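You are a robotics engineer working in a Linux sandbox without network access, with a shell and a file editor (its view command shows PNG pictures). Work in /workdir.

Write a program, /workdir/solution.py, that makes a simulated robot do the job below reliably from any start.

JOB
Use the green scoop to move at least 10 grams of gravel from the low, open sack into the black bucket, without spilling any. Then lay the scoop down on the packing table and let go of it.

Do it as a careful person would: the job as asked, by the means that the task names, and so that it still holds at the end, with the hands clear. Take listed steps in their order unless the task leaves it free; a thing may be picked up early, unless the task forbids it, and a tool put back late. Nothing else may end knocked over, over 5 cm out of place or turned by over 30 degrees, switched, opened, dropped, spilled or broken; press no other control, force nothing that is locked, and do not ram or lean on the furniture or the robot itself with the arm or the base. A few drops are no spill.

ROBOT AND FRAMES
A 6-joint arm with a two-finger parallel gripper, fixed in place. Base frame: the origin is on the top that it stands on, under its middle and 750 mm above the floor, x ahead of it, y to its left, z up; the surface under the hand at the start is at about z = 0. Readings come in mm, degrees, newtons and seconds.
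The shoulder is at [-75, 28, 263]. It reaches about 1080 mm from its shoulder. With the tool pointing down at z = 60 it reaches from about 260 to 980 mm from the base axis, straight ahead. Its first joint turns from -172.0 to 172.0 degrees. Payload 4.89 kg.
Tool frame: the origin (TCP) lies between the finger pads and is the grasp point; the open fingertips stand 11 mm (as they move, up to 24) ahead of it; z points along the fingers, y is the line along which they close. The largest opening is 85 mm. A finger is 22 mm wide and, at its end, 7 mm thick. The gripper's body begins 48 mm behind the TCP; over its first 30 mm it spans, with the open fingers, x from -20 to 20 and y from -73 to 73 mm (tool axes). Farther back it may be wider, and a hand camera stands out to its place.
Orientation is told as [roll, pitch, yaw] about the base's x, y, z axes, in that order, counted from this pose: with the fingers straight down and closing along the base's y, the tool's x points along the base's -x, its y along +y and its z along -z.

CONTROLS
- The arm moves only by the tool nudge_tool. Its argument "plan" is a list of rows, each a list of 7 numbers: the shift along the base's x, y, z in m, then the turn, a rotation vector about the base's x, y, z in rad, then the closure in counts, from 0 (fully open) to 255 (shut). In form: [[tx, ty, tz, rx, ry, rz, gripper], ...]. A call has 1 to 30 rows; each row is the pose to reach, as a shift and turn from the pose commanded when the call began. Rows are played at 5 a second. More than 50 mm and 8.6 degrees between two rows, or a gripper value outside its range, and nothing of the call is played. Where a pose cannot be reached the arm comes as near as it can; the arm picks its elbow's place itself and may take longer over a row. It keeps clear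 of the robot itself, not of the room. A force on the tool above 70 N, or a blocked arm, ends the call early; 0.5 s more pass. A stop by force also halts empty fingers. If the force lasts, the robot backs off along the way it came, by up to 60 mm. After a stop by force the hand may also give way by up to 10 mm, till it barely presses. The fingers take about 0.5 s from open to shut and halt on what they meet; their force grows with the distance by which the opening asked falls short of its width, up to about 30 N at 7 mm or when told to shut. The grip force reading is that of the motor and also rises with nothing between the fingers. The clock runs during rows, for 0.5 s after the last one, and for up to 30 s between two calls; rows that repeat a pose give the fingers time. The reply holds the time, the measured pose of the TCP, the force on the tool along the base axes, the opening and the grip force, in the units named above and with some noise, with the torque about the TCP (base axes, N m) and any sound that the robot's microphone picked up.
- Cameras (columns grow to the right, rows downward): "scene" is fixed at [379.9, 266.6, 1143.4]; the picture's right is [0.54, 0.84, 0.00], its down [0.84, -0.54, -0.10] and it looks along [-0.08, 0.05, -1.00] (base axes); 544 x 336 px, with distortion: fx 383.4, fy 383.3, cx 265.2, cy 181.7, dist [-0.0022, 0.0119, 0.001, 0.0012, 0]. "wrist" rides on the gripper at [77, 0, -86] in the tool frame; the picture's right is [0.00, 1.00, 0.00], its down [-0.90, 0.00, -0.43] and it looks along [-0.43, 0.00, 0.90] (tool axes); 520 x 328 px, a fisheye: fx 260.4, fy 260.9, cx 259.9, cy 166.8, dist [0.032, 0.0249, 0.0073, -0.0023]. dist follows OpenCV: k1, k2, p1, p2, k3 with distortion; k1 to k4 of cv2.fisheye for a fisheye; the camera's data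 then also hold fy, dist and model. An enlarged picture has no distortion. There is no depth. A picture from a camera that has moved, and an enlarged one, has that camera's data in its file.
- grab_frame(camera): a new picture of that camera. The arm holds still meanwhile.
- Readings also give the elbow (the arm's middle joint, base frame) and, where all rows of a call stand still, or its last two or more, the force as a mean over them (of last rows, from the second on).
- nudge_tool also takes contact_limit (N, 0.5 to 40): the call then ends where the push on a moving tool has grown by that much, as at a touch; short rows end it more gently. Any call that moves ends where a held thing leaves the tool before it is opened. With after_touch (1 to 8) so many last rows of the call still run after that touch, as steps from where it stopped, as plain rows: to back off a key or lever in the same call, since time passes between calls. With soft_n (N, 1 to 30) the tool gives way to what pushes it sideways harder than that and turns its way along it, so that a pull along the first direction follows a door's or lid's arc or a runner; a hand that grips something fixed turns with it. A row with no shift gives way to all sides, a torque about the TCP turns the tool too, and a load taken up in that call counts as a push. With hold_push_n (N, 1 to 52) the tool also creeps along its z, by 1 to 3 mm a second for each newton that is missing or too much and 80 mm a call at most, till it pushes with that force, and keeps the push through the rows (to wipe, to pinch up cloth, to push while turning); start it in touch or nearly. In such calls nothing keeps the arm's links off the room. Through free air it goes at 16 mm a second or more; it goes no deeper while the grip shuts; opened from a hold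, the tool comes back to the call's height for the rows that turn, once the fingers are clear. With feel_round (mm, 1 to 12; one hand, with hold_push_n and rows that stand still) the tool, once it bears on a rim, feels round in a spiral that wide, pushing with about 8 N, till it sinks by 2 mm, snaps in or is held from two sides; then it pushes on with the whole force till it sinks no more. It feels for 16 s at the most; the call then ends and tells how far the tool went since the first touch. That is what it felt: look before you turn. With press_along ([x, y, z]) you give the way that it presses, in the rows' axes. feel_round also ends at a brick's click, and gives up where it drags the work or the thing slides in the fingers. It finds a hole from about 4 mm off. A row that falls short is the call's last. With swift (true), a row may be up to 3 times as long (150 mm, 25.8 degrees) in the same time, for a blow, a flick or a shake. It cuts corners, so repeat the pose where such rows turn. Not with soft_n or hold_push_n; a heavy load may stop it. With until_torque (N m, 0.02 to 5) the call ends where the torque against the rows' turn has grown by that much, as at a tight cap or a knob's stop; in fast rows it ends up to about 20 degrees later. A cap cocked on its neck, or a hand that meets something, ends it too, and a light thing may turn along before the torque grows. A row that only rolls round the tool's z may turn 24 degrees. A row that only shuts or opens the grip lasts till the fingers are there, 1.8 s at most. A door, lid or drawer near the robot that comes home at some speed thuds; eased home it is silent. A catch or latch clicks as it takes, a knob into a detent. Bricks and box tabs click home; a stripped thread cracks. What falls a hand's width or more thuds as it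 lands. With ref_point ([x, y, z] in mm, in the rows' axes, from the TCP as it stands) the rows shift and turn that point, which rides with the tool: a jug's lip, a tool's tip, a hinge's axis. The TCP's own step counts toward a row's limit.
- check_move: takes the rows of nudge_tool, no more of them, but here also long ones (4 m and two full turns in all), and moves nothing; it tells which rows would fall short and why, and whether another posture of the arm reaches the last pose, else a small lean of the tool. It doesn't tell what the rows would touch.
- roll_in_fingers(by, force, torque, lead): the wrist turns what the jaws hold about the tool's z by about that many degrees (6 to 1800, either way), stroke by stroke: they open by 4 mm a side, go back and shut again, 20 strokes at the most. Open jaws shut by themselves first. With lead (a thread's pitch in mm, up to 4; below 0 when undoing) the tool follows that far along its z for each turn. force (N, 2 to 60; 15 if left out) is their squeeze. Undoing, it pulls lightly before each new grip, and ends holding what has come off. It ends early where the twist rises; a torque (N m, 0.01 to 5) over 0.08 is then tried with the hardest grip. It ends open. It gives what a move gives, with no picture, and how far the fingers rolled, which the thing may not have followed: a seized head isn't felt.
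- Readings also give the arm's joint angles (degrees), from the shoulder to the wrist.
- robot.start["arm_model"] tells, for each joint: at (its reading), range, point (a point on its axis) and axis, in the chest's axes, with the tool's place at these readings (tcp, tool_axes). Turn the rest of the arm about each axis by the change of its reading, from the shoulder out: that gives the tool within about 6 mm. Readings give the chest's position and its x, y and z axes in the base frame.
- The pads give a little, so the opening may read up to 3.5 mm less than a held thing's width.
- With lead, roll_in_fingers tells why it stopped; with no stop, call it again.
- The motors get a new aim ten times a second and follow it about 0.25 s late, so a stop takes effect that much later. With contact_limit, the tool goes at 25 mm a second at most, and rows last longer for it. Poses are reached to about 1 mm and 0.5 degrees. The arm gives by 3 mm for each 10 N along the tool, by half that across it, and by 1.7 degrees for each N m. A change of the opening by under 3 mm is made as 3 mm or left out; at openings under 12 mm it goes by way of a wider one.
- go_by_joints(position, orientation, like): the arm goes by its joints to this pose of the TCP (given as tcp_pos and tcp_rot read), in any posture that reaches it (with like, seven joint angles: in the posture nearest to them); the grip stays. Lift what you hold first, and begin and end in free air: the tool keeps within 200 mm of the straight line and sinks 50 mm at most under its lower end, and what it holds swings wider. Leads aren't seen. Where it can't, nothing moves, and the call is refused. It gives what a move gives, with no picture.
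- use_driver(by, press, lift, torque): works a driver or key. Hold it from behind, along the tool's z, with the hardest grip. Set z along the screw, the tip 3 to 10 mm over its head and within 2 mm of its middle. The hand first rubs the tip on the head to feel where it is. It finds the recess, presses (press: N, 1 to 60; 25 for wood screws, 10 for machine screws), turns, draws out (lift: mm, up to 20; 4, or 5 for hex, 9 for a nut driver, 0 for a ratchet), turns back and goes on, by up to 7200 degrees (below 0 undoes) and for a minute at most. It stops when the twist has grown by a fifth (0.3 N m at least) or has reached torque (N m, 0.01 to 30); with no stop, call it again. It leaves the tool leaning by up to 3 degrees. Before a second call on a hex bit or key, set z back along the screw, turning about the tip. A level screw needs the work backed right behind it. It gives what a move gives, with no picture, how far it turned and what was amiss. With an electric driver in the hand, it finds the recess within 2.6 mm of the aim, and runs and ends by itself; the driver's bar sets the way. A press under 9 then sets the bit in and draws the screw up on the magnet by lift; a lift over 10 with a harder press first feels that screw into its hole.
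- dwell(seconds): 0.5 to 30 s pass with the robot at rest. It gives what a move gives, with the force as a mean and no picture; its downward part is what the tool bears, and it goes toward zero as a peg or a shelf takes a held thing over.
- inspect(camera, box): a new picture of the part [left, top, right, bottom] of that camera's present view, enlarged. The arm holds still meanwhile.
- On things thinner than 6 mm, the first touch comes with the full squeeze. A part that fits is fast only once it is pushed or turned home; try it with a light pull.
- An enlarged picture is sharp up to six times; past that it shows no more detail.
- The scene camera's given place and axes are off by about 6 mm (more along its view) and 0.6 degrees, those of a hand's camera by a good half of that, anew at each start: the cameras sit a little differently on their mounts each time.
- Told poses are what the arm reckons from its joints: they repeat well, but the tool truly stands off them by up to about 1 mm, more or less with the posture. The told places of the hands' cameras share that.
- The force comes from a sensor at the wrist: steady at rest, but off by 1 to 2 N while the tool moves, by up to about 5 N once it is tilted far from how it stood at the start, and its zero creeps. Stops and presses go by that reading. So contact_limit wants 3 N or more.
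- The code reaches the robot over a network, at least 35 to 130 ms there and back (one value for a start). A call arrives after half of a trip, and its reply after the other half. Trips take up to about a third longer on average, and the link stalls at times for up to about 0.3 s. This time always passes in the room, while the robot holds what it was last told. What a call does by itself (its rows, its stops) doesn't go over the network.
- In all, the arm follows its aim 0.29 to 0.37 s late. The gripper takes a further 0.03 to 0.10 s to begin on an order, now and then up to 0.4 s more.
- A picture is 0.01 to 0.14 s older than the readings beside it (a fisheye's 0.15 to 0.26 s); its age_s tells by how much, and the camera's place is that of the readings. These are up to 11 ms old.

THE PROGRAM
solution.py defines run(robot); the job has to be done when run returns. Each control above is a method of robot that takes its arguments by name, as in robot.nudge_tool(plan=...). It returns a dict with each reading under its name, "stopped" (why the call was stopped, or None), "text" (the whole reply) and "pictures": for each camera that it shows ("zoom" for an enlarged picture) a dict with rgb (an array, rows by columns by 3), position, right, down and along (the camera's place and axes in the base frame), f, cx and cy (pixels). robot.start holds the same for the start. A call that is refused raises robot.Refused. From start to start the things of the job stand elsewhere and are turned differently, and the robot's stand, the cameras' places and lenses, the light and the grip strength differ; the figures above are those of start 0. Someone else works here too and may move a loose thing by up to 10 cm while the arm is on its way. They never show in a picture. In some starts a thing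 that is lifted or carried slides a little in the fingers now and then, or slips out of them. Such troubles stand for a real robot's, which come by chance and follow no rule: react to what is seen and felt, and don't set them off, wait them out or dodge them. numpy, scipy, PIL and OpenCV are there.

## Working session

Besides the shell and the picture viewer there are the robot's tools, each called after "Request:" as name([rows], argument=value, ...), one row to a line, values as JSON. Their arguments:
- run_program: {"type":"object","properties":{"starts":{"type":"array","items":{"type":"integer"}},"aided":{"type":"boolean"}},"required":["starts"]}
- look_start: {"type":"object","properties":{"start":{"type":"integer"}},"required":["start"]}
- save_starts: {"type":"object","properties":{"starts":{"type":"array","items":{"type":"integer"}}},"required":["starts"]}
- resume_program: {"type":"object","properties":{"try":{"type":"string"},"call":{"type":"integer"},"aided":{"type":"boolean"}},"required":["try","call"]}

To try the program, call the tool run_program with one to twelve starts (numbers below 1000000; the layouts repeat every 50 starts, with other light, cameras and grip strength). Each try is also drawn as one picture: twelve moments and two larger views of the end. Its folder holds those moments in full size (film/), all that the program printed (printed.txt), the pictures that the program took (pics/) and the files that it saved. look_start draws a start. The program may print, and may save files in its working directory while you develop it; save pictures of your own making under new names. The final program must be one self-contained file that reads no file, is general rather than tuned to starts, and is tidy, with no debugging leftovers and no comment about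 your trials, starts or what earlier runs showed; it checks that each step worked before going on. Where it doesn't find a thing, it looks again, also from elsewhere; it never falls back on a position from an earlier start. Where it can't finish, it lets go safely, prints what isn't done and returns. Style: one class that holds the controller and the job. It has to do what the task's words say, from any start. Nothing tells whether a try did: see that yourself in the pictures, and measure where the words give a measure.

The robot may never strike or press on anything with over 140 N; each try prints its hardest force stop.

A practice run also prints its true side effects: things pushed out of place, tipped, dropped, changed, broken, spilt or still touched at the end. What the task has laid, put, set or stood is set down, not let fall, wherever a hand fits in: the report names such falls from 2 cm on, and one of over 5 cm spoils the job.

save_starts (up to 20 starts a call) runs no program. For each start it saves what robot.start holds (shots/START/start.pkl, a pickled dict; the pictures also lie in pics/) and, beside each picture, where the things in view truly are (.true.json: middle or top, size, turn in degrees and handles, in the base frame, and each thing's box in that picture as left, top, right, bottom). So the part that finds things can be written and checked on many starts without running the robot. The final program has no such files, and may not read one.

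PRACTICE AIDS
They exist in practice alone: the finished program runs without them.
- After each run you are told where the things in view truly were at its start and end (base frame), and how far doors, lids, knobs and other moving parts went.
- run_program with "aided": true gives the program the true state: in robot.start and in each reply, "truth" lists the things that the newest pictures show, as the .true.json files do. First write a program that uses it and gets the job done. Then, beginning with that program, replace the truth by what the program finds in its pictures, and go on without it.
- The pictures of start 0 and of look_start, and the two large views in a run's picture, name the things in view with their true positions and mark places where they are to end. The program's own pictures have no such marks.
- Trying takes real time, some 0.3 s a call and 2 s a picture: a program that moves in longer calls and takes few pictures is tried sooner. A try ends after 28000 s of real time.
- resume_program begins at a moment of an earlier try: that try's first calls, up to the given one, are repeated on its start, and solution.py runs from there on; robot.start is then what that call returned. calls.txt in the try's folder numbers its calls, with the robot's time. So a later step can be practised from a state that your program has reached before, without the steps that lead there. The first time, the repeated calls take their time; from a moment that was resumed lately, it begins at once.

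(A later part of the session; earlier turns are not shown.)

```bash
cd /workdir; wc -l dev/core.py; sed -n 1,420p dev/core.py
```

```text
1137 dev/core.py
"""Scoop gravel from the open sack into the black bucket, then lay the scoop down.

Lengths are in mm and angles in degrees. A pose is the row
[x, y, z, heading, pitch, roll]: the place of the TCP and the attitude of the scoop
(or of the empty hand, whose camera side faces the heading). Pitch is nose-down.
"""
from itertools import takewhile

import cv2
import numpy as np
from scipy.optimize import least_squares
from scipy.spatial.transform import Rotation

# The scoop's frame: origin on the table under its middle, x towards the lip, z up.
# Bowl sections: x, half width and height of the rim, half width and height of the floor.
BOWL = np.array([[-11, 28, 42, 20, 21], [-6, 33, 42, 25, 7], [5, 38, 42, 30, 1],
                 [25, 42, 41, 31, 0], [55, 42, 40, 31, 0], [80, 42, 37, 31, 0],
                 [100, 41, 30, 31, 0], [114, 40, 22, 30, 0], [127, 36, 7, 30, 3]], float)
NECK = [(-10, 20), (-28, 13)]
HANDLE = [(-20, 13), (-111, 16), (-119, 14), (-125, 8), (-127, 0)]
HANDLE_HEIGHTS = (35, 42)
GRIP_POINT = np.array([-46.0, 0.0, 34.0])
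LIP = np.array([126.0, 0.0, 2.0])
HANDLE_OPENINGS = (24.0, 42.0)

# Under load the scoop turns in the fingers until, at this lean, its handle rests on the palm.
SEATED_LEAN = 57.0
GRIP_LEANS = (25, 18, 10, 0)
# For [grip point, yaw, lean, roll]: how far a new grip may be off, and how far the jaws let it slide.
GRIP_TOLERANCE = np.array([14.0, 8.0, 12.0, 6.0, 6.0, 8.0])
GRIP_PLAY = np.array([80.0, 2.0, 45.0, 4.5, 80.0, 3.5])

BUCKET_HEIGHT, BUCKET_RADIUS = 210.0, 107.5
GRAVEL_LEVEL_GUESS = 120.0
STONE_GRAMS, STONE_AREA = 1.5, 45.0
WANTED_GRAMS, AIMED_GRAMS = 10.0, 12.0

# The lip's way while pouring: distance past the bucket's middle, height, pitch.
# The last stones leave the bowl only well past the vertical.
POUR_PATH = [(45, 290, 0), (45, 236, 12), (25, 226, 32), (0, 180, 60),
             (-15, 165, 90), (-25, 172, 110), (-30, 185, 128)]

OPEN, HALF_OPEN, SHUT = 0, 70, 255
LOOK_HEIGHT = 380.0
CARRY_HEIGHT = 310.0
CLEAR_HEIGHT = 245.0

# Speeds: mm and degrees per row.
FAST, STEADY, GENTLE, CREEP = (44, 7.5), (30, 6), (18, 4), (5, 2.5)

HAND_DOWN = np.diag([1.0, -1.0, -1.0])
UP = np.array([0.0, 0.0, 1.0])
# Spheres (tool frame x, y, z, radius) that cover the gripper, its camera and the last link.
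HAND_SPHERES = np.array([[0, 37, 4, 14], [0, -37, 4, 14], [0, 42, -28, 19], [0, -42, -28, 19],
                         [0, 50, -62, 21], [0, -50, -62, 21], [0, 0, -80, 40], [0, 0, -120, 42],
                         [0, 0, -160, 42], [0, 0, -200, 44], [0, 0, -242, 50], [0, 0, -270, 45],
                         [77, 0, -88, 28], [48, 0, -100, 20]], float)
# The robot keeps off its own body: the least angle of joint 2 over that of joint 1, and the elbow's most.
LEAST_LIFT = ([15, 33, 40, 50, 72, 120], [-45, -22, -18, -15.5, -15, 4.5])
MOST_BEND = 158.0
# What bounds the fingers in the wrist camera's view while they hold the handle.
FINGER_CORNERS = np.array([[11, 0, 24], [11, -35, -14], [11, 35, -14]], float)


# ---------------------------------------------------------------------------- geometry

def attitude(angles):
    """Rotation matrices for [heading, pitch, roll]; the pitch may go past the vertical."""
    return Rotation.from_euler("ZXY", np.asarray(angles, float)[..., [0, 2, 1]], degrees=True).as_matrix()


def direction(heading):
    angle = np.radians(heading)
    return np.stack([np.cos(angle), np.sin(angle), np.zeros_like(angle)], -1)


def bearing(vector):
    return np.degrees(np.arctan2(vector[..., 1], vector[..., 0]))


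def wrapped(angle):
    return (angle + 180.0) % 360.0 - 180.0


def between(poses, count):
    """A path with more poses filled in."""
    return np.vstack([np.linspace(a, b, count) for a, b in zip(poses, poses[1:])])


def raised(pose, height):
    """The same pose at another height."""
    return np.r_[pose[:2], height, pose[3:]]


def tool_pose(reading):
    turn = Rotation.from_euler("xyz", reading["tcp_rot"], degrees=True).as_matrix()
    return np.array(reading["tcp_pos"], float), turn @ np.diag([-1.0, 1.0, -1.0])


def level_grid(centre, half, step, height):
    """A square grid of points in a level plane; rows run along x, columns along y."""
    span = np.arange(-half, half + step / 2, step)
    x, y = np.meshgrid(centre[0] + span, centre[1] + span, indexing="ij")
    return np.stack([x, y, np.full_like(x, height)], -1)


def scoop_parts():
    """The scoop as convex point sets: two walls, floor with back, neck and handle."""
    side = np.array([[[x, rim_y, rim_z], [x, floor_y, floor_z],
                      [x, 0.75 * rim_y + 0.25 * floor_y, 0.3 * rim_z + 0.7 * floor_z]]
                     for x, rim_y, rim_z, floor_y, floor_z in BOWL])
    mirror = np.array([1.0, -1.0, 1.0])
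    wall = side.reshape(-1, 3)
    halves = [np.vstack([side[:, 1], side[:4].reshape(-1, 3)])]
    halves += [np.array([[x, y, z] for x, y in outline for z in HANDLE_HEIGHTS], float)
               for outline in (NECK, HANDLE)]
    return [wall, wall * mirror] + [np.vstack([half, half * mirror]) for half in halves]


SCOOP_PARTS = scoop_parts()
SCOOP_POINTS = np.vstack(SCOOP_PARTS)


# ---------------------------------------------------------------------------- cameras

def camera_axes(picture):
    u, _, vt = np.linalg.svd(np.array([picture["right"], picture["down"], picture["along"]], float))
    return u @ vt


def lens(picture):
    focal = np.array([picture["f"], picture.get("fy", picture["f"])], float)
    middle = np.array([picture["cx"], picture["cy"]], float)
    return focal, middle, np.array(picture.get("dist", np.zeros(5)), float)


def fisheye_gain(angle, k):
    return np.polyval([k[3], k[2], k[1], k[0], 1.0], angle * angle)


def project(picture, points):
    """Pixels of base-frame points; those far outside the view get a negative pixel."""
    focal, middle, k = lens(picture)
    x, y, z = np.moveaxis((points - picture["position"]) @ camera_axes(picture).T, -1, 0)
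    off_axis = np.maximum(np.hypot(x, y), 1e-9)
    angle = np.arctan2(off_axis, z)
    if picture.get("model") == "fisheye":
        scale = angle * fisheye_gain(angle, k) / off_axis
        flat, limit = np.stack([x * scale, y * scale], -1), 1.4
    else:
        x, y = x / np.maximum(z, 1.0), y / np.maximum(z, 1.0)
        r2 = x * x + y * y
        gain = np.polyval([k[4], k[1], k[0], 1.0], r2)
        flat, limit = np.stack([x * gain + 2 * k[2] * x * y + k[3] * (r2 + 2 * x * x),
                                y * gain + 2 * k[3] * x * y + k[2] * (r2 + 2 * y * y)], -1), 1.1
    return np.where((angle < limit)[..., None], flat * focal + middle, -10.0)


def sight_lines(picture, pixels):
    """Unit directions, in the camera's own axes, of an array of pixels."""
    focal, middle, k = lens(picture)
    flat = (np.asarray(pixels, float) - middle) / focal
    if picture.get("model") == "fisheye":
        radius = np.maximum(np.linalg.norm(flat, axis=1), 1e-9)
        angle = radius
        for _ in range(10):
            angle = radius / fisheye_gain(angle, k)
        return np.c_[flat * (np.sin(angle) / radius)[:, None], np.cos(angle)]
    lines = np.c_[cv2.undistortPoints(flat[:, None], np.eye(3), k)[:, 0], np.ones(len(flat))]
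    return lines / np.linalg.norm(lines, axis=1, keepdims=True)


def rectify(picture, grid):
    """The picture as it lies on a grid of points, and which of the points are in view."""
    pixels = project(picture, grid).astype(np.float32)
    seen = ((pixels > 1) & (pixels < np.array(picture["rgb"].shape[1::-1]) - 2)).all(-1)
    if "hidden" in picture:
        seen &= cv2.remap(picture["hidden"], pixels, None, cv2.INTER_NEAREST) == 0
    flat = cv2.remap(picture["rgb"].astype(np.float32), pixels, None, cv2.INTER_LINEAR,
                     borderMode=cv2.BORDER_REPLICATE)
    return flat, seen


def blur(image, sigma):
    return cv2.GaussianBlur(image.astype(np.float32), (0, 0), sigma)


def white_level(picture):
    return np.percentile(picture["rgb"].mean(2), 90)


def peak(score):
    return np.unravel_index(np.argmax(score), score.shape)


# ---------------------------------------------------------------------------- finding things

def green_tint(rgb):
    """Greenness, by a measure that a warm or cool colour cast leaves alone."""
    return np.log(rgb + 8) @ [-1, 2, -1]


def green_mask(picture):
    rgb = blur(picture["rgb"], 0.7)
    tint = green_tint(rgb)
    mask = (tint > 0.22) & (tint < 0.75) & (rgb @ [-1, 2, -1] > 13) & (rgb[..., 1] > 0.9 * rgb[..., 2])
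    return cv2.morphologyEx(mask.astype(np.uint8), cv2.MORPH_CLOSE, np.ones((3, 3), np.uint8))


def green_blobs(picture, least_width=1):
    brush = cv2.getStructuringElement(cv2.MORPH_ELLIPSE, (least_width, least_width))
    mask = cv2.morphologyEx(green_mask(picture), cv2.MORPH_OPEN, brush)
    contours, _ = cv2.findContours(mask, cv2.RETR_EXTERNAL, cv2.CHAIN_APPROX_NONE)
    return sorted((c for c in contours if cv2.contourArea(c) > 120), key=cv2.contourArea, reverse=True)


def filled(picture, contour):
    return cv2.drawContours(np.zeros(picture["rgb"].shape[:2], np.uint8), [contour], 0, 1, -1)


def notches(blob):
    """The deep gaps that have the blob to their left and right, as stones in the bowl leave them."""
    spanned = np.maximum.accumulate(blob, 1) & np.maximum.accumulate(blob[:, ::-1], 1)[:, ::-1]
    shallow = np.argmax(blob.any(1)) + 14
    spanned[:shallow] = blob[:shallow]
    return cv2.dilate(spanned - blob, np.ones((3, 3), np.uint8))


def edge_lines(picture, contour, ignored=None):
    """Sight lines along a blob's edge, leaving out where the picture's border cuts it."""
    edge = contour[:, 0].astype(float)
    inside = ((edge > 1) & (edge < np.array(picture["rgb"].shape[1::-1]) - 2)).all(1)
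    if ignored is not None:
        inside &= ignored[contour[:, 0, 1], contour[:, 0, 0]] == 0
    tangent = np.roll(edge, -3, 0) - np.roll(edge, 3, 0)
    tangent /= np.linalg.norm(tangent, axis=1, keepdims=True) + 1e-9
    edge = (edge + 0.5 * np.c_[-tangent[:, 1], tangent[:, 0]])[inside]
    return sight_lines(picture, edge[::max(1, len(edge) // 220)])


def outline_gaps(lines, turn, shift):
    """Signed angles (rad) from sight lines to the outline of a scoop posed in camera axes."""
    flat = lines[:, :2] / lines[:, 2:]
    gaps = []
    for part in SCOOP_PARTS:
        points = part @ turn.T + shift
        points = points[:, :2] / np.maximum(points[:, 2:], 5.0)
        hull = points[cv2.convexHull(points.astype(np.float32), returnPoints=False)[:, 0]]
        sides = np.roll(hull, -1, 0) - hull
        normals = np.c_[sides[:, 1], -sides[:, 0]] / (np.linalg.norm(sides, axis=1, keepdims=True) + 1e-12)
        gaps.append((flat @ normals.T - (hull * normals).sum(1)).max(1))
    return np.min(gaps, 0) * lines[:, 2] ** 1.5


def fit_outline(residuals, guess, bounds=(-np.inf, np.inf)):
    """A robust fit that narrows from coarse to fine; residuals are in pixels."""
    for scale in (12.0, 3.0, 1.0):
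        guess = least_squares(residuals, guess, bounds=bounds, loss="cauchy", f_scale=scale, max_nfev=20).x
    return guess


def scoop_silhouette(picture, turn, origin):
    mask = np.zeros(picture["rgb"].shape[:2], np.uint8)
    for part in SCOOP_PARTS:
        pixels = project(picture, part @ turn.T + origin)
        cv2.fillConvexPoly(mask, cv2.convexHull(np.round(pixels).astype(np.int32)), 1)
    return mask


def find_lying_scoop(picture):
    """The best match of a scoop that lies flat on the table: ([x, y, heading], overlap)."""
    axes, eye = camera_axes(picture), picture["position"]
    best = (None, 0.0)
    for contour in green_blobs(picture)[:4]:
        rays = sight_lines(picture, contour[:, 0]) @ axes
        if rays[:, 2].max() > -0.2:
            continue
        foot = (eye + rays * ((25.0 - eye[2]) / rays[:, 2:]))[:, :2].astype(np.float32)
        moments = cv2.moments(foot)
        if not 4000 < moments["m00"] < 30000:
            continue
        middle = np.array([moments["m10"], moments["m01"]]) / moments["m00"]
        long_way = np.degrees(0.5 * np.arctan2(2 * moments["mu11"], moments["mu20"] - moments["mu02"]))
        blob = filled(picture, contour)
        if np.percentile(picture["rgb"][blob > 0, 1], 60) < 0.55 * white_level(picture):
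            continue
        lines = edge_lines(picture, contour)

        def residuals(place):
            origin = np.array([place[0], place[1], 0.0])
            return picture["f"] * outline_gaps(lines, axes @ attitude([place[2], 0, 0]), axes @ (origin - eye))

        for heading in (long_way, long_way + 180):
            place = fit_outline(residuals, np.r_[middle - 25 * direction(heading)[:2], heading])
            model = scoop_silhouette(picture, attitude([place[2], 0, 0]), np.r_[place[:2], 0])
            overlap = (model & blob).sum() / (model | blob).sum()
            if overlap > best[1]:
                best = (place, overlap)
    return best


def bucket_scores(picture, grid, step):
    """For each grid point, how well a dark disc with the bucket's rim fits around it."""
    image, seen = rectify(picture, grid)
    grey = image.mean(2)
    seen = cv2.erode(seen.astype(np.uint8), np.ones((3, 3), np.uint8))
    slope_x, slope_y = np.gradient(np.log(blur(grey, 2 / step) + 6), step)
    weight = seen / (np.hypot(slope_x, slope_y) + 0.02)
    x, y, _ = np.moveaxis(level_grid((0, 0), 123, step, 0.0), -1, 0)
    radius = np.hypot(x, y) + 1e-3
    ring = np.exp(-((radius - BUCKET_RADIUS) / 5) ** 2)
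    ring /= ring.sum()
    disc = (radius < BUCKET_RADIUS - 7) / (radius < BUCKET_RADIUS - 7).sum()

    def spread(values, kernel):
        return cv2.filter2D(values.astype(np.float32), -1, kernel, borderType=cv2.BORDER_CONSTANT)

    least_rim, least_disc = (0.4, 0.1) if "hidden" in picture else (1.0, 0.3)
    rim = spread(slope_x * weight, ring * x / radius) + spread(slope_y * weight, ring * y / radius)
    dark = spread(np.clip((0.30 - grey / white_level(picture)) / 0.12, 0, 1) * seen, disc)
    return rim / np.maximum(spread(seen, ring), least_rim) * dark / np.maximum(spread(seen, disc), least_disc)


def graininess(picture, grid, step):
    """Strong, greyish, stone-sized texture without a direction; about 0.12 on bare gravel."""
    image, seen = rectify(picture, grid)
    grey = image.mean(2)
    detail = blur(grey, 1.5 / step) - blur(grey, 6 / step)
    slope_x, slope_y = np.gradient(detail)
    xx, yy, xy = (blur(v, 12 / step) for v in (slope_x ** 2, slope_y ** 2, slope_x * slope_y))
    roundness = 1 - np.hypot(xx - yy, 2 * xy) / (xx + yy + 1e-6)
    contrast = blur(np.minimum(np.abs(detail) / (blur(grey, 15 / step) + 25), 0.2), 8 / step)
    colour = blur(np.ptp(image, axis=2), 8 / step) / (blur(grey, 8 / step) + 25)
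    return seen * contrast * np.clip(roundness / 0.6, 0, 1) * np.clip((0.4 - colour) / 0.15, 0, 1)


def gravel_candidates(picture):
    """Places that may be the sack's mouth, as (score, point)."""
    grid = level_grid((100, 0), 900, 3, GRAVEL_LEVEL_GUESS)
    score = cv2.blur(graininess(picture, grid, 3), (57, 57))
    image, seen = rectify(picture, grid)
    found = []
    while score.max() > 0.065:
        best = peak(score)
        distance = np.linalg.norm(grid - grid[best], axis=2)
        grey = image[(distance < 65) & seen].mean(1)
        skew = np.mean((grey - grey.mean()) ** 3) / grey.std() ** 3
        # Crumpled foil is as busy as gravel, but mostly dark with a few bright glints.
        found.append((score[best] * (0.5 if skew > 0.95 else 1.0), grid[best]))
        score[distance < 220] = 0
    return found


def surface_height(pictures, centre):
    """Height of the textured surface at a point, from two views: (height, agreement)."""
    def agreement(height):
        patch = level_grid(centre, 50, 1.25, height)
        a, b = (rectify(picture, patch)[0].mean(2) for picture in pictures)
        a, b = a - blur(a, 6), b - blur(b, 6)
        return (a * b).sum() / (np.sqrt((a * a).sum() * (b * b).sum()) + 1e-6)

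    heights = np.arange(20.0, 220.0, 1.5)
    scores = [agreement(height) for height in heights]
    return heights[np.argmax(scores)], max(scores)


def measure_mouth(pictures, guess, base):
    """The sack's mouth from two close views, or None if it is not there."""
    level, agreement = surface_height(pictures, guess)
    if agreement < 0.25 or not 50 < level < 200:
        return None
    step = 2.0
    grid = level_grid(guess, 300, step, level + 6)
    grain = np.max([graininess(picture, grid, step) for picture in pictures], 0)
    mask = (grain > 0.55 * np.percentile(grain[125:176, 125:176], 75)).astype(np.uint8)
    mask = cv2.morphologyEx(mask, cv2.MORPH_OPEN, cv2.getStructuringElement(cv2.MORPH_ELLIPSE, (35, 35)))
    contours, _ = cv2.findContours(mask, cv2.RETR_EXTERNAL, cv2.CHAIN_APPROX_NONE)
    if not contours:
        return None
    edge = max(contours, key=cv2.contourArea)[:, 0]
    moments = cv2.moments(grid[edge[:, 1], edge[:, 0], :2].astype(np.float32))
    spread, ways = np.linalg.eigh(np.array([[moments["mu20"], moments["mu11"]],
                                            [moments["mu11"], moments["mu02"]]]) / moments["m00"])
    half_depth, half_length = 2 * np.sqrt(spread)
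    if half_depth < 70 or half_length < 110:
        return None
    centre = np.array([moments["m10"], moments["m01"]]) / moments["m00"]
    back = ways[:, 0] * np.sign(ways[:, 0] @ (centre - base[:2]))
    return {"centre": np.r_[centre, surface_height(pictures, centre)[0]], "back": bearing(back),
            "half": np.array([half_depth, half_length])}


def grams_in_bowl(picture, turn, origin):
    """The gravel seen on the floor of a scoop in this pose; a heap counts for less than it is."""
    step = 0.5
    floor = level_grid((62, 0), 45, step, 7.0)[:, 30:-30]
    image, seen = rectify({key: picture[key] for key in picture if key != "hidden"}, floor @ turn.T + origin)
    tint = green_tint(blur(image, 1))
    stony = (tint < min(0.19, 0.55 * np.percentile(tint, 90))) & seen
    stony = cv2.morphologyEx(stony.astype(np.uint8), cv2.MORPH_OPEN, np.ones((5, 5), np.uint8), borderValue=0)
    return STONE_GRAMS * stony.sum() * step ** 2 / STONE_AREA


def grams_in_bucket(picture, bucket):
    """The gravel seen on the bucket's dark bottom, counted stone by stone."""
    grid = level_grid(bucket, 95, 0.5, 8.0)
    image, seen = rectify(picture, grid)
    grey = np.log(blur(image.mean(2), 2) + 6)
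    ground = cv2.morphologyEx(grey, cv2.MORPH_OPEN, cv2.getStructuringElement(cv2.MORPH_ELLIPSE, (31, 31)))
    glint = blur(grey - ground, 3)
    tops = (glint == cv2.dilate(glint, np.ones((15, 15), np.uint8))) & (glint > 0.2)
    return STONE_GRAMS * (tops & seen & (np.linalg.norm(grid[..., :2] - bucket[:2], axis=2) < 92)).sum()


# ---------------------------------------------------------------------------- the job

class GravelJob:
    """The arm's controller and the steps of the job."""

    def __init__(self, robot):
```

```bash
cd /workdir; sed -n 420,800p dev/core.py
```

```text
    def __init__(self, robot):
        self.robot = robot
        self.reading = robot.start
        self.position, self.rotation = tool_pose(robot.start)
        self.closure = OPEN
        self.read_arm_model()
        wrist = robot.start["pictures"]["wrist"]
        self.camera_turn = camera_axes(wrist) @ self.rotation
        self.camera_place = self.rotation.T @ (wrist["position"] - self.position)
        self.grip_point = None      # the TCP in the scoop's frame, while the scoop is held
        self.lean = 0.0             # how far the hand leans back from the held scoop's upright
        self.held_fit = self.fit_bias = None
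        self.scoop = self.bucket = self.sack = None
        self.load = 0.0             # grams seen in the scoop
        self.delivered = 0.0        # grams seen in the bucket
        self.laid_down = False

    # ------------------------------------------------------------------ arm model

    def read_arm_model(self):
        model = self.robot.start["arm_model"]
        points = np.array(model["point"], float) + self.robot.start["chest position"]
        axes = np.array(model["axis"], float)
        self.base = points[0]
        side = axes[1]
        forward = np.cross(side, UP)
        in_plane = (points - self.base) @ np.array([forward, UP]).T
        self.upper_arm = np.linalg.norm(in_plane[3] - in_plane[1])
        self.forearm = np.linalg.norm(in_plane[4] - in_plane[3])
        self.wrist_link = abs((points[6] - points[5]) @ axes[5])
        self.shoulder_offset = (points[1] - self.base) @ side
        self.side_offset = (points[6] - self.base) @ side
        tcp = np.array(model["tcp"], float) + self.robot.start["chest position"]
        self.hand_length = (tcp - points[5]) @ axes[6]
        self.joint_range = np.delete(np.array(model["range"], float), 2, axis=0)

    def solve_arm(self, poses):
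        """Joint angles (elbow up, wrist down) and spheres that cover the arm, for each pose."""
        poses = np.atleast_2d(poses)
        tool = self.tool_axes(poses)
        along = tool[:, :, 2]
        wrist = poses[:, :3] - self.hand_length * along
        reach = np.maximum(np.linalg.norm((wrist - self.base)[:, :2], axis=1), self.side_offset)
        swing = np.radians(bearing(wrist - self.base)) - np.arcsin(self.side_offset / reach)
        forward = np.c_[np.cos(swing), np.sin(swing), np.zeros(len(swing))]
        side = np.cross(UP, forward)
        link = np.cross(along, side)
        link /= np.linalg.norm(link, axis=1, keepdims=True)
        knee = wrist - self.wrist_link * link
        out, height = ((knee - self.base) * forward).sum(1), knee[:, 2] - self.base[2]
        cosine = (out ** 2 + height ** 2 - self.upper_arm ** 2 - self.forearm ** 2) / (2 * self.upper_arm * self.forearm)
        bend = np.arccos(np.clip(cosine, -1, 1))
        lift = np.arctan2(out, height) - np.arctan2(self.forearm * np.sin(bend), self.upper_arm + self.forearm * np.cos(bend))
        joints = np.degrees(np.c_[
            swing, lift, bend,
            (lift + bend + np.pi - np.arctan2((link * forward).sum(1), link[:, 2])) % (2 * np.pi) - np.pi / 2,
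            np.arccos((along * side).sum(1)),
            np.arctan2((tool[:, :, 1] * link).sum(1), -(tool[:, :, 0] * link).sum(1))])
        elbow = self.base + self.upper_arm * (np.sin(lift)[:, None] * forward + np.cos(lift)[:, None] * UP)
        forearm_end = knee - self.side_offset * side
        links = [wrist - d * link for d in (50, 100, 135)] + [knee - d * side for d in (50, 90, 130, 165)]
        links += [forearm_end + share * (elbow - forearm_end) for share in (0.15, 0.3, 0.5)]
        centres = np.concatenate([poses[:, None, :3] + HAND_SPHERES[:, :3] @ tool.transpose(0, 2, 1),
                                  np.stack(links, 1)], 1)
        return joints, centres, np.r_[HAND_SPHERES[:, 3], np.full(len(links), 47.0)]

    def body_room(self, poses):
        """Roughly how much nearer to the base each pose may lie before the arm meets the robot itself."""
        joints, centres, _ = self.solve_arm(poses)
        upper_arm = attitude(joints[:, :3] * [1, 1, 0])
        hand = (centres[:, :len(HAND_SPHERES)] - self.base) @ upper_arm
        hand_gap = np.hypot(hand[..., 0], hand[..., 1] - self.shoulder_offset) - HAND_SPHERES[:, 3]
        return np.minimum.reduce([hand_gap.min(1) - 85, 7 * (MOST_BEND - joints[:, 2]),
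                                  7 * (joints[:, 1] - np.interp(joints[:, 0], *LEAST_LIFT))])

    def bucket_gap(self, points):
        """Distance from the bucket, taken as solid and with its bail hanging at any side."""
        radius = np.linalg.norm(points[..., :2] - self.bucket[:2], axis=-1)
        z = points[..., 2]
        body = np.hypot(np.maximum(radius - 82 - 0.1 * z, 0), np.maximum(z - BUCKET_HEIGHT, 0))
        rim = np.hypot(np.maximum(radius - BUCKET_RADIUS - 15, 0), np.maximum(np.abs(z - 191) - 20, 0))
        return np.minimum(body, rim)

    def in_sack_frame(self, points):
        """Points relative to the middle of the gravel, x towards the wall behind the sack."""
        return (points - self.sack["centre"]) @ attitude([self.sack["back"], 0, 0])

    def sack_gap(self, points, skirt):
        """Distance from the sack, which bulges by the skirt beyond its mouth."""
        local = self.in_sack_frame(points)
        beyond = np.concatenate([np.abs(local[..., :2]) - self.sack["half"] - skirt, local[..., 2:] - 20], -1)
        return np.linalg.norm(np.maximum(beyond, 0), axis=-1)

    def clearance(self, poses):
        """The least room that the arm has in these poses; very low if a joint can't follow."""
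        joints, centres, radii = self.solve_arm(poses)
        spare = np.minimum(joints - self.joint_range[:, 0], self.joint_range[:, 1] - joints).min(0)
        jumps = np.abs(np.diff(joints, axis=0)) > 90
        if (spare < [3, 3, 8, 3, 12, 2]).any() or joints[:, 4].min() < 15 or jumps.any():
            return -1000.0
        wall = 50 - self.in_sack_frame(centres)[..., 0]
        gaps = np.minimum.reduce([self.bucket_gap(centres), self.sack_gap(centres, 30), wall]) - radii
        return min(gaps.min(), self.body_room(poses).min())

    def scoop_clearance(self, poses):
        """The least room between the held scoop and the bucket or the sack in these poses."""
        if self.grip_point is None:
            return np.inf
        poses = np.atleast_2d(poses)
        points = poses[:, None, :3] + (SCOOP_POINTS - self.grip_point) @ attitude(poses[:, 3:]).transpose(0, 2, 1)
        return min(self.bucket_gap(points).min(), self.sack_gap(points, 60).min())

    # ------------------------------------------------------------------ moving

    def tool_axes(self, poses):
        return attitude(poses[..., 3:] - [0, self.lean, 0]) @ HAND_DOWN

    def unwound(self, pose):
        """The pose with its heading counted the way the wrist has to wind to get there."""
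        joints = self.solve_arm(pose)[0][0]
        pose = np.array(pose, float)
        pose[3] += 360 * np.round((joints[0] + 180 - joints[5] - pose[3]) / 360)
        return pose

    def pose(self):
        heading, roll, pitch = Rotation.from_matrix(self.rotation @ HAND_DOWN).as_euler("ZXY", degrees=True)
        return self.unwound(np.r_[self.position, heading, pitch + self.lean, roll])

    def lip_pose(self, lip, heading, pitch, roll=0.0):
        """The pose that puts the held scoop's lip at this point."""
        return np.r_[lip + attitude([heading, pitch, roll]) @ (self.grip_point - LIP), heading, pitch, roll]

    def scoop_height(self):
        """How far the underside of the held scoop's middle is above the table."""
        return (self.position - attitude(self.pose()[3:]) @ self.grip_point)[2]

    def scoop_in_view(self):
        """The held scoop's axes and origin in the base frame, as the wrist camera has them."""
        turn = self.rotation @ HAND_DOWN @ attitude(self.held_fit[3:])
        return turn, self.position - turn @ self.held_fit[:3]

    def rows(self, poses):
        """The plan for these poses; its turns go on counting past half a turn."""
        turns = Rotation.from_matrix(self.tool_axes(poses) @ self.rotation.T).as_rotvec()
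        for before, turn in zip(turns, turns[1:]):
            if np.linalg.norm(turn - before) > np.pi:
                turn *= 1 - 2 * np.pi / np.linalg.norm(turn)
        return np.c_[(poses[:, :3] - self.position) / 1000, turns, np.full(len(poses), self.closure)].tolist()

    def play(self, poses, **options):
        """One call of the arm. Returns why it ended early, or None."""
        self.reading = self.robot.nudge_tool(plan=self.rows(poses), **options)
        trouble = self.reading["stopped"] or ("out of reach" if "out of reach" in self.reading["text"] else None)
        if trouble:
            self.position, self.rotation = tool_pose(self.reading)
        else:
            self.position, self.rotation = poses[-1, :3], self.tool_axes(poses[-1])
        if self.grip_point is not None and not self.holding():
            self.scoop, self.grip_point, self.lean, self.load = None, None, 0.0, 0.0
            raise RuntimeError("the scoop has left the fingers")
        return trouble

    def follow(self, waypoints, speed, **options):
        """Go through the waypoints, easing in and out. Returns why it ended early, or None."""
        path = np.array([self.pose()] + [self.unwound(pose) for pose in waypoints])
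        steps = np.diff(path, axis=0)
        cost = np.maximum(np.linalg.norm(steps[:, :3], axis=1) / speed[0],
                          (np.hypot(steps[:, 3], steps[:, 4]) + np.abs(steps[:, 5])) / speed[1])
        clock = np.r_[0, np.cumsum(cost + 1e-6)]
        calls = int(np.ceil(clock[-1] / 26))
        count = int(np.ceil(clock[-1] / calls)) + 2
        pace = np.minimum(np.minimum(np.arange(1, count + 1), np.arange(count, 0, -1)), 3)
        shares = np.r_[np.cumsum(pace) / pace.sum(), 1.0]
        for call in range(calls):
            times = (call + shares) * clock[-1] / calls
            trouble = self.play(np.array([np.interp(times, clock, column) for column in path.T]).T, **options)
            if trouble:
                return trouble
        return None

    def move(self, waypoints, speed):
        trouble = self.follow(waypoints, speed)
        if trouble:
            raise RuntimeError(f"a move ended early ({trouble})")

    def eased(self, poses, room=28.0):
        """The nearest poses that keep the arm off the robot's body and the wrist off its end stops."""
        poses = np.array(poses, float)
        outward = direction(np.minimum(bearing(poses[:, :3] - self.base), 80))
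        for _ in range(10):
            poses[:, :3] += 0.7 * np.clip(room - self.body_room(poses), 0, 60)[:, None] * outward
        joints = self.solve_arm(poses)[0]
        twist = joints[:, 5] + 360 * np.round((joints[:, 0] + 180 - poses[:, 3] - joints[:, 5]) / 360)
        poses[:, 3] += twist - np.clip(twist, -168, 168)
        return poses

    def aloft(self, poses, room=28.0):
        """The poses raised so that the hand passes over everything, and the scoop too, should it tip."""
        poses = np.array(poses, float)
        poses[:, 2] = np.maximum(poses[:, 2], CARRY_HEIGHT)
        if self.grip_point is not None:
            tipped = attitude(poses[:, 3:] + [0, max(SEATED_LEAN - self.lean, 0), 0])
            lowest = (tipped[:, 2] @ (SCOOP_POINTS - self.grip_point).T).min(1)
            poses[:, 2] = np.maximum(poses[:, 2], CLEAR_HEIGHT - lowest)
        return self.eased(poses, room)

    def route(self, goal, onward=()):
        """A high way to the goal such that the robot can follow it and the onward poses, or None."""
        for room in (28, 80):
            ends = self.aloft([self.pose(), self.unwound(goal)], room)
            way = [*self.aloft(np.linspace(*ends, 16), room), goal]
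            # A rotation vector of nearly a full turn has no steady axis, so the check stops before that.
            rows = takewhile(lambda row: np.linalg.norm(row[3:6]) < 5.3, self.rows(np.array([*way, *onward])))
            if "short" not in self.robot.check_move(plan=list(rows))["text"]:
                return way
        return None

    def travel(self, goals, speed):
        """Go to the first of these goals that is in reach; False if none is."""
        for goal in np.atleast_2d(goals):
            way = self.route(goal)
            if way is not None:
                self.move(way, speed)
                return True
        return False

    def go(self, goals, speed):
        if not self.travel(goals, speed):
            raise RuntimeError("a pose is out of reach")

    def way_down(self, pose):
        """The room on, and the poses of, a way down to a low pose, wide of the bucket's rim."""
        away = direction(bearing(pose[:3] - self.bucket))
        best = None
        for berth in (0, 20, 40):
            way = np.tile(self.unwound(pose), (5, 1))
            way[:, :3] += np.outer([130, 130, 60, 25, 0], UP) + np.outer([1, 1, 0.6, 0, 0], berth * away)
            way[:3] = [*self.aloft(way[:1]), *self.eased(way[1:3], 50)]
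            room = min(self.clearance(between(way, 5)), self.scoop_clearance(between(way[:3], 8)))
            if best is None or min(room, 25) > min(best[0], 25) + 2:
                best = (room, way)
        return best

    def rise(self):
        """Lift the hand, and what it holds, above everything on the table."""
        here = self.pose()
        self.move(self.way_down(here)[1][-2::-1] if here[2] < 170 else self.aloft([here]), STEADY)

    def set_fingers(self, closure):
        self.closure = closure
        self.play(np.tile(self.pose(), (4, 1)))

    def holding(self):
        return HANDLE_OPENINGS[0] < self.reading["opening"] < HANDLE_OPENINGS[1]

    # ------------------------------------------------------------------ looking

    def look(self, camera):
        """A new picture; with the scoop in hand, what it and the fingers hide is marked."""
        picture = dict(self.robot.grab_frame(camera=camera)["pictures"][camera])
        if camera == "wrist" and self.grip_point is not None:
            hidden = cv2.dilate(scoop_silhouette(picture, *self.scoop_in_view()), np.ones((13, 13), np.uint8))
            tips, left, right = project(picture, self.position + FINGER_CORNERS @ self.rotation.T).astype(int)
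            hidden[tips[1]:, left[0]:right[0]] = 1
            hidden[left[1]:] = 1
            picture["hidden"] = hidden
        return picture

    def view_pose(self, target, height, angles, pixel_angles=(0, -8)):
        """The pose at this height and attitude that shows the target so far right and down."""
        tool = self.tool_axes(np.r_[0, 0, 0, angles])
        sight = tool @ self.camera_turn.T @ np.r_[np.tan(np.radians(pixel_angles)), 1]
        offset = tool @ self.camera_place
        eye = target + sight * (height + offset[2] - target[2]) / sight[2]
        return np.r_[eye - offset, angles]

    def find_bucket(self, picture, least_score=0.4, slack=35.0):
        """Update the bucket's place, if it is off by more than the slack; False if it isn't seen."""
        centre, half = ((100, 0), 900) if self.bucket is None else (self.bucket, 300)
        grid = level_grid(centre, half, 3, BUCKET_HEIGHT - 2)
        score = bucket_scores(picture, grid, 3)
        if score.max() < least_score:
            return False
        if self.bucket is None or np.linalg.norm(grid[peak(score)] - self.bucket) > slack:
            self.bucket = grid[peak(score)]
        return True

    def find_scoop(self, picture, least_overlap):
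        """Take the lying scoop's place from the picture; False if it doesn't show it."""
        place, overlap = find_lying_scoop(picture)
        self.scoop = place if overlap >= least_overlap else None
        return self.scoop is not None

    def view_from_above(self, target, height):
        """Bring the empty hand's camera over a point; False if it can't get there."""
        return self.travel([self.view_pose(target, height, [bearing(self.base - target), pitch, 0])
                            for pitch in (-20, -35, 0)], FAST)

    def inspect_bucket(self):
        """Measure the bucket from straight above; False if it is not there."""
        for _ in range(3):
            guess = self.bucket
            if not (self.view_from_above(guess, LOOK_HEIGHT + 20) and self.find_bucket(self.look("wrist"), 0.25, 0)):
                break
            if np.linalg.norm(self.bucket - guess) < 45:
                return True
        self.bucket = None
        return False

    def inspect_sack(self, guess):
        """Measure the sack's mouth from two places in front of it; None if it is not there."""
        heading = bearing(self.base - guess)
        pose = self.view_pose(guess, LOOK_HEIGHT - 20, [heading, 10, 0])
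        pictures = []
        for shift in (-40, 40):
            if not self.travel(pose + np.r_[shift * direction(heading + 90), 0, 0, 0], FAST):
                return None
            pictures.append(self.look("wrist"))
        return measure_mouth(pictures, guess, self.base)

    def lookouts(self):
        """Where to look from: here first, then from places on an arc round the base."""
        yield
        first = bearing(self.position - self.base)
        for swing in (45, -45, 90, -90, 0):
            azimuth = np.clip(first + swing, -30, 115)
            if self.travel(np.r_[raised(self.base + 450 * direction(azimuth), 450), azimuth + 180, -10, 0], FAST):
                yield

    def survey(self):
        """Find the sack and the bucket."""
        tried = []
        for _ in self.lookouts():
            pictures = [self.look("scene"), self.look("wrist")]
            if not any(self.find_bucket(picture, 0.3) and self.inspect_bucket() for picture in pictures):
                continue
            found = [candidate for picture in pictures for candidate in gravel_candidates(picture)]
            for _, guess in sorted(found, key=lambda candidate: -candidate[0]):
                if np.linalg.norm(guess - self.bucket) < 650 and all(np.linalg.norm(guess - t) > 40 for t in tried):
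                    tried.append(guess)
                    self.sack = self.inspect_sack(guess)
                    if self.sack is not None:
                        return
        raise RuntimeError("the sack or the bucket was not found")

    def search_scoop(self):
        """Find the scoop and stop where the wrist camera shows it well."""
        for _ in self.lookouts():
            for camera in ("scene", "wrist"):
                if (self.find_scoop(self.look(camera), 0.55)
                        and self.view_from_above(np.r_[self.scoop[:2], 20], LOOK_HEIGHT - 50)):
                    picture = self.look("wrist")
                    if self.find_scoop(picture, 0.7):
                        self.find_bucket(picture) or self.find_bucket(self.look("scene"))
                        return
        raise RuntimeError("the scoop was not found lying on the table")

    # ------------------------------------------------------------------ taking the scoop

    def plan_grip(self):
        """The way down to the handle, with the hand leaning back so that it sees the bowl."""
        heading = self.scoop[2]
        place = np.r_[self.scoop[:2], 0] + attitude([heading, 0, 0]) @ GRIP_POINT
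        plans = []
        for lean in GRIP_LEANS:
            for skew in (0, -4, 4, -8, 8):
                room, way = self.way_down(np.r_[place, heading + skew, -lean, 0])
                plans.append((min(room, 20) + 0.3 * lean - abs(skew), room, way))
        for _, room, way in sorted(plans, key=lambda plan: -plan[0]):
            if room > -5 and self.route(way[1], way[2:]):
                return way
        raise RuntimeError("the scoop's handle is out of reach")

    def approach_handle(self):
        """Come down to the handle, looking again on the way; False if the scoop has moved."""
        way = self.plan_grip()
        self.closure = HALF_OPEN
        self.go(way[1], FAST)
        for stage, slack in ((2, 22), (3, 12), (4, 12)):
            before = self.scoop
            if not self.find_scoop(self.look("wrist"), 0.7):
```

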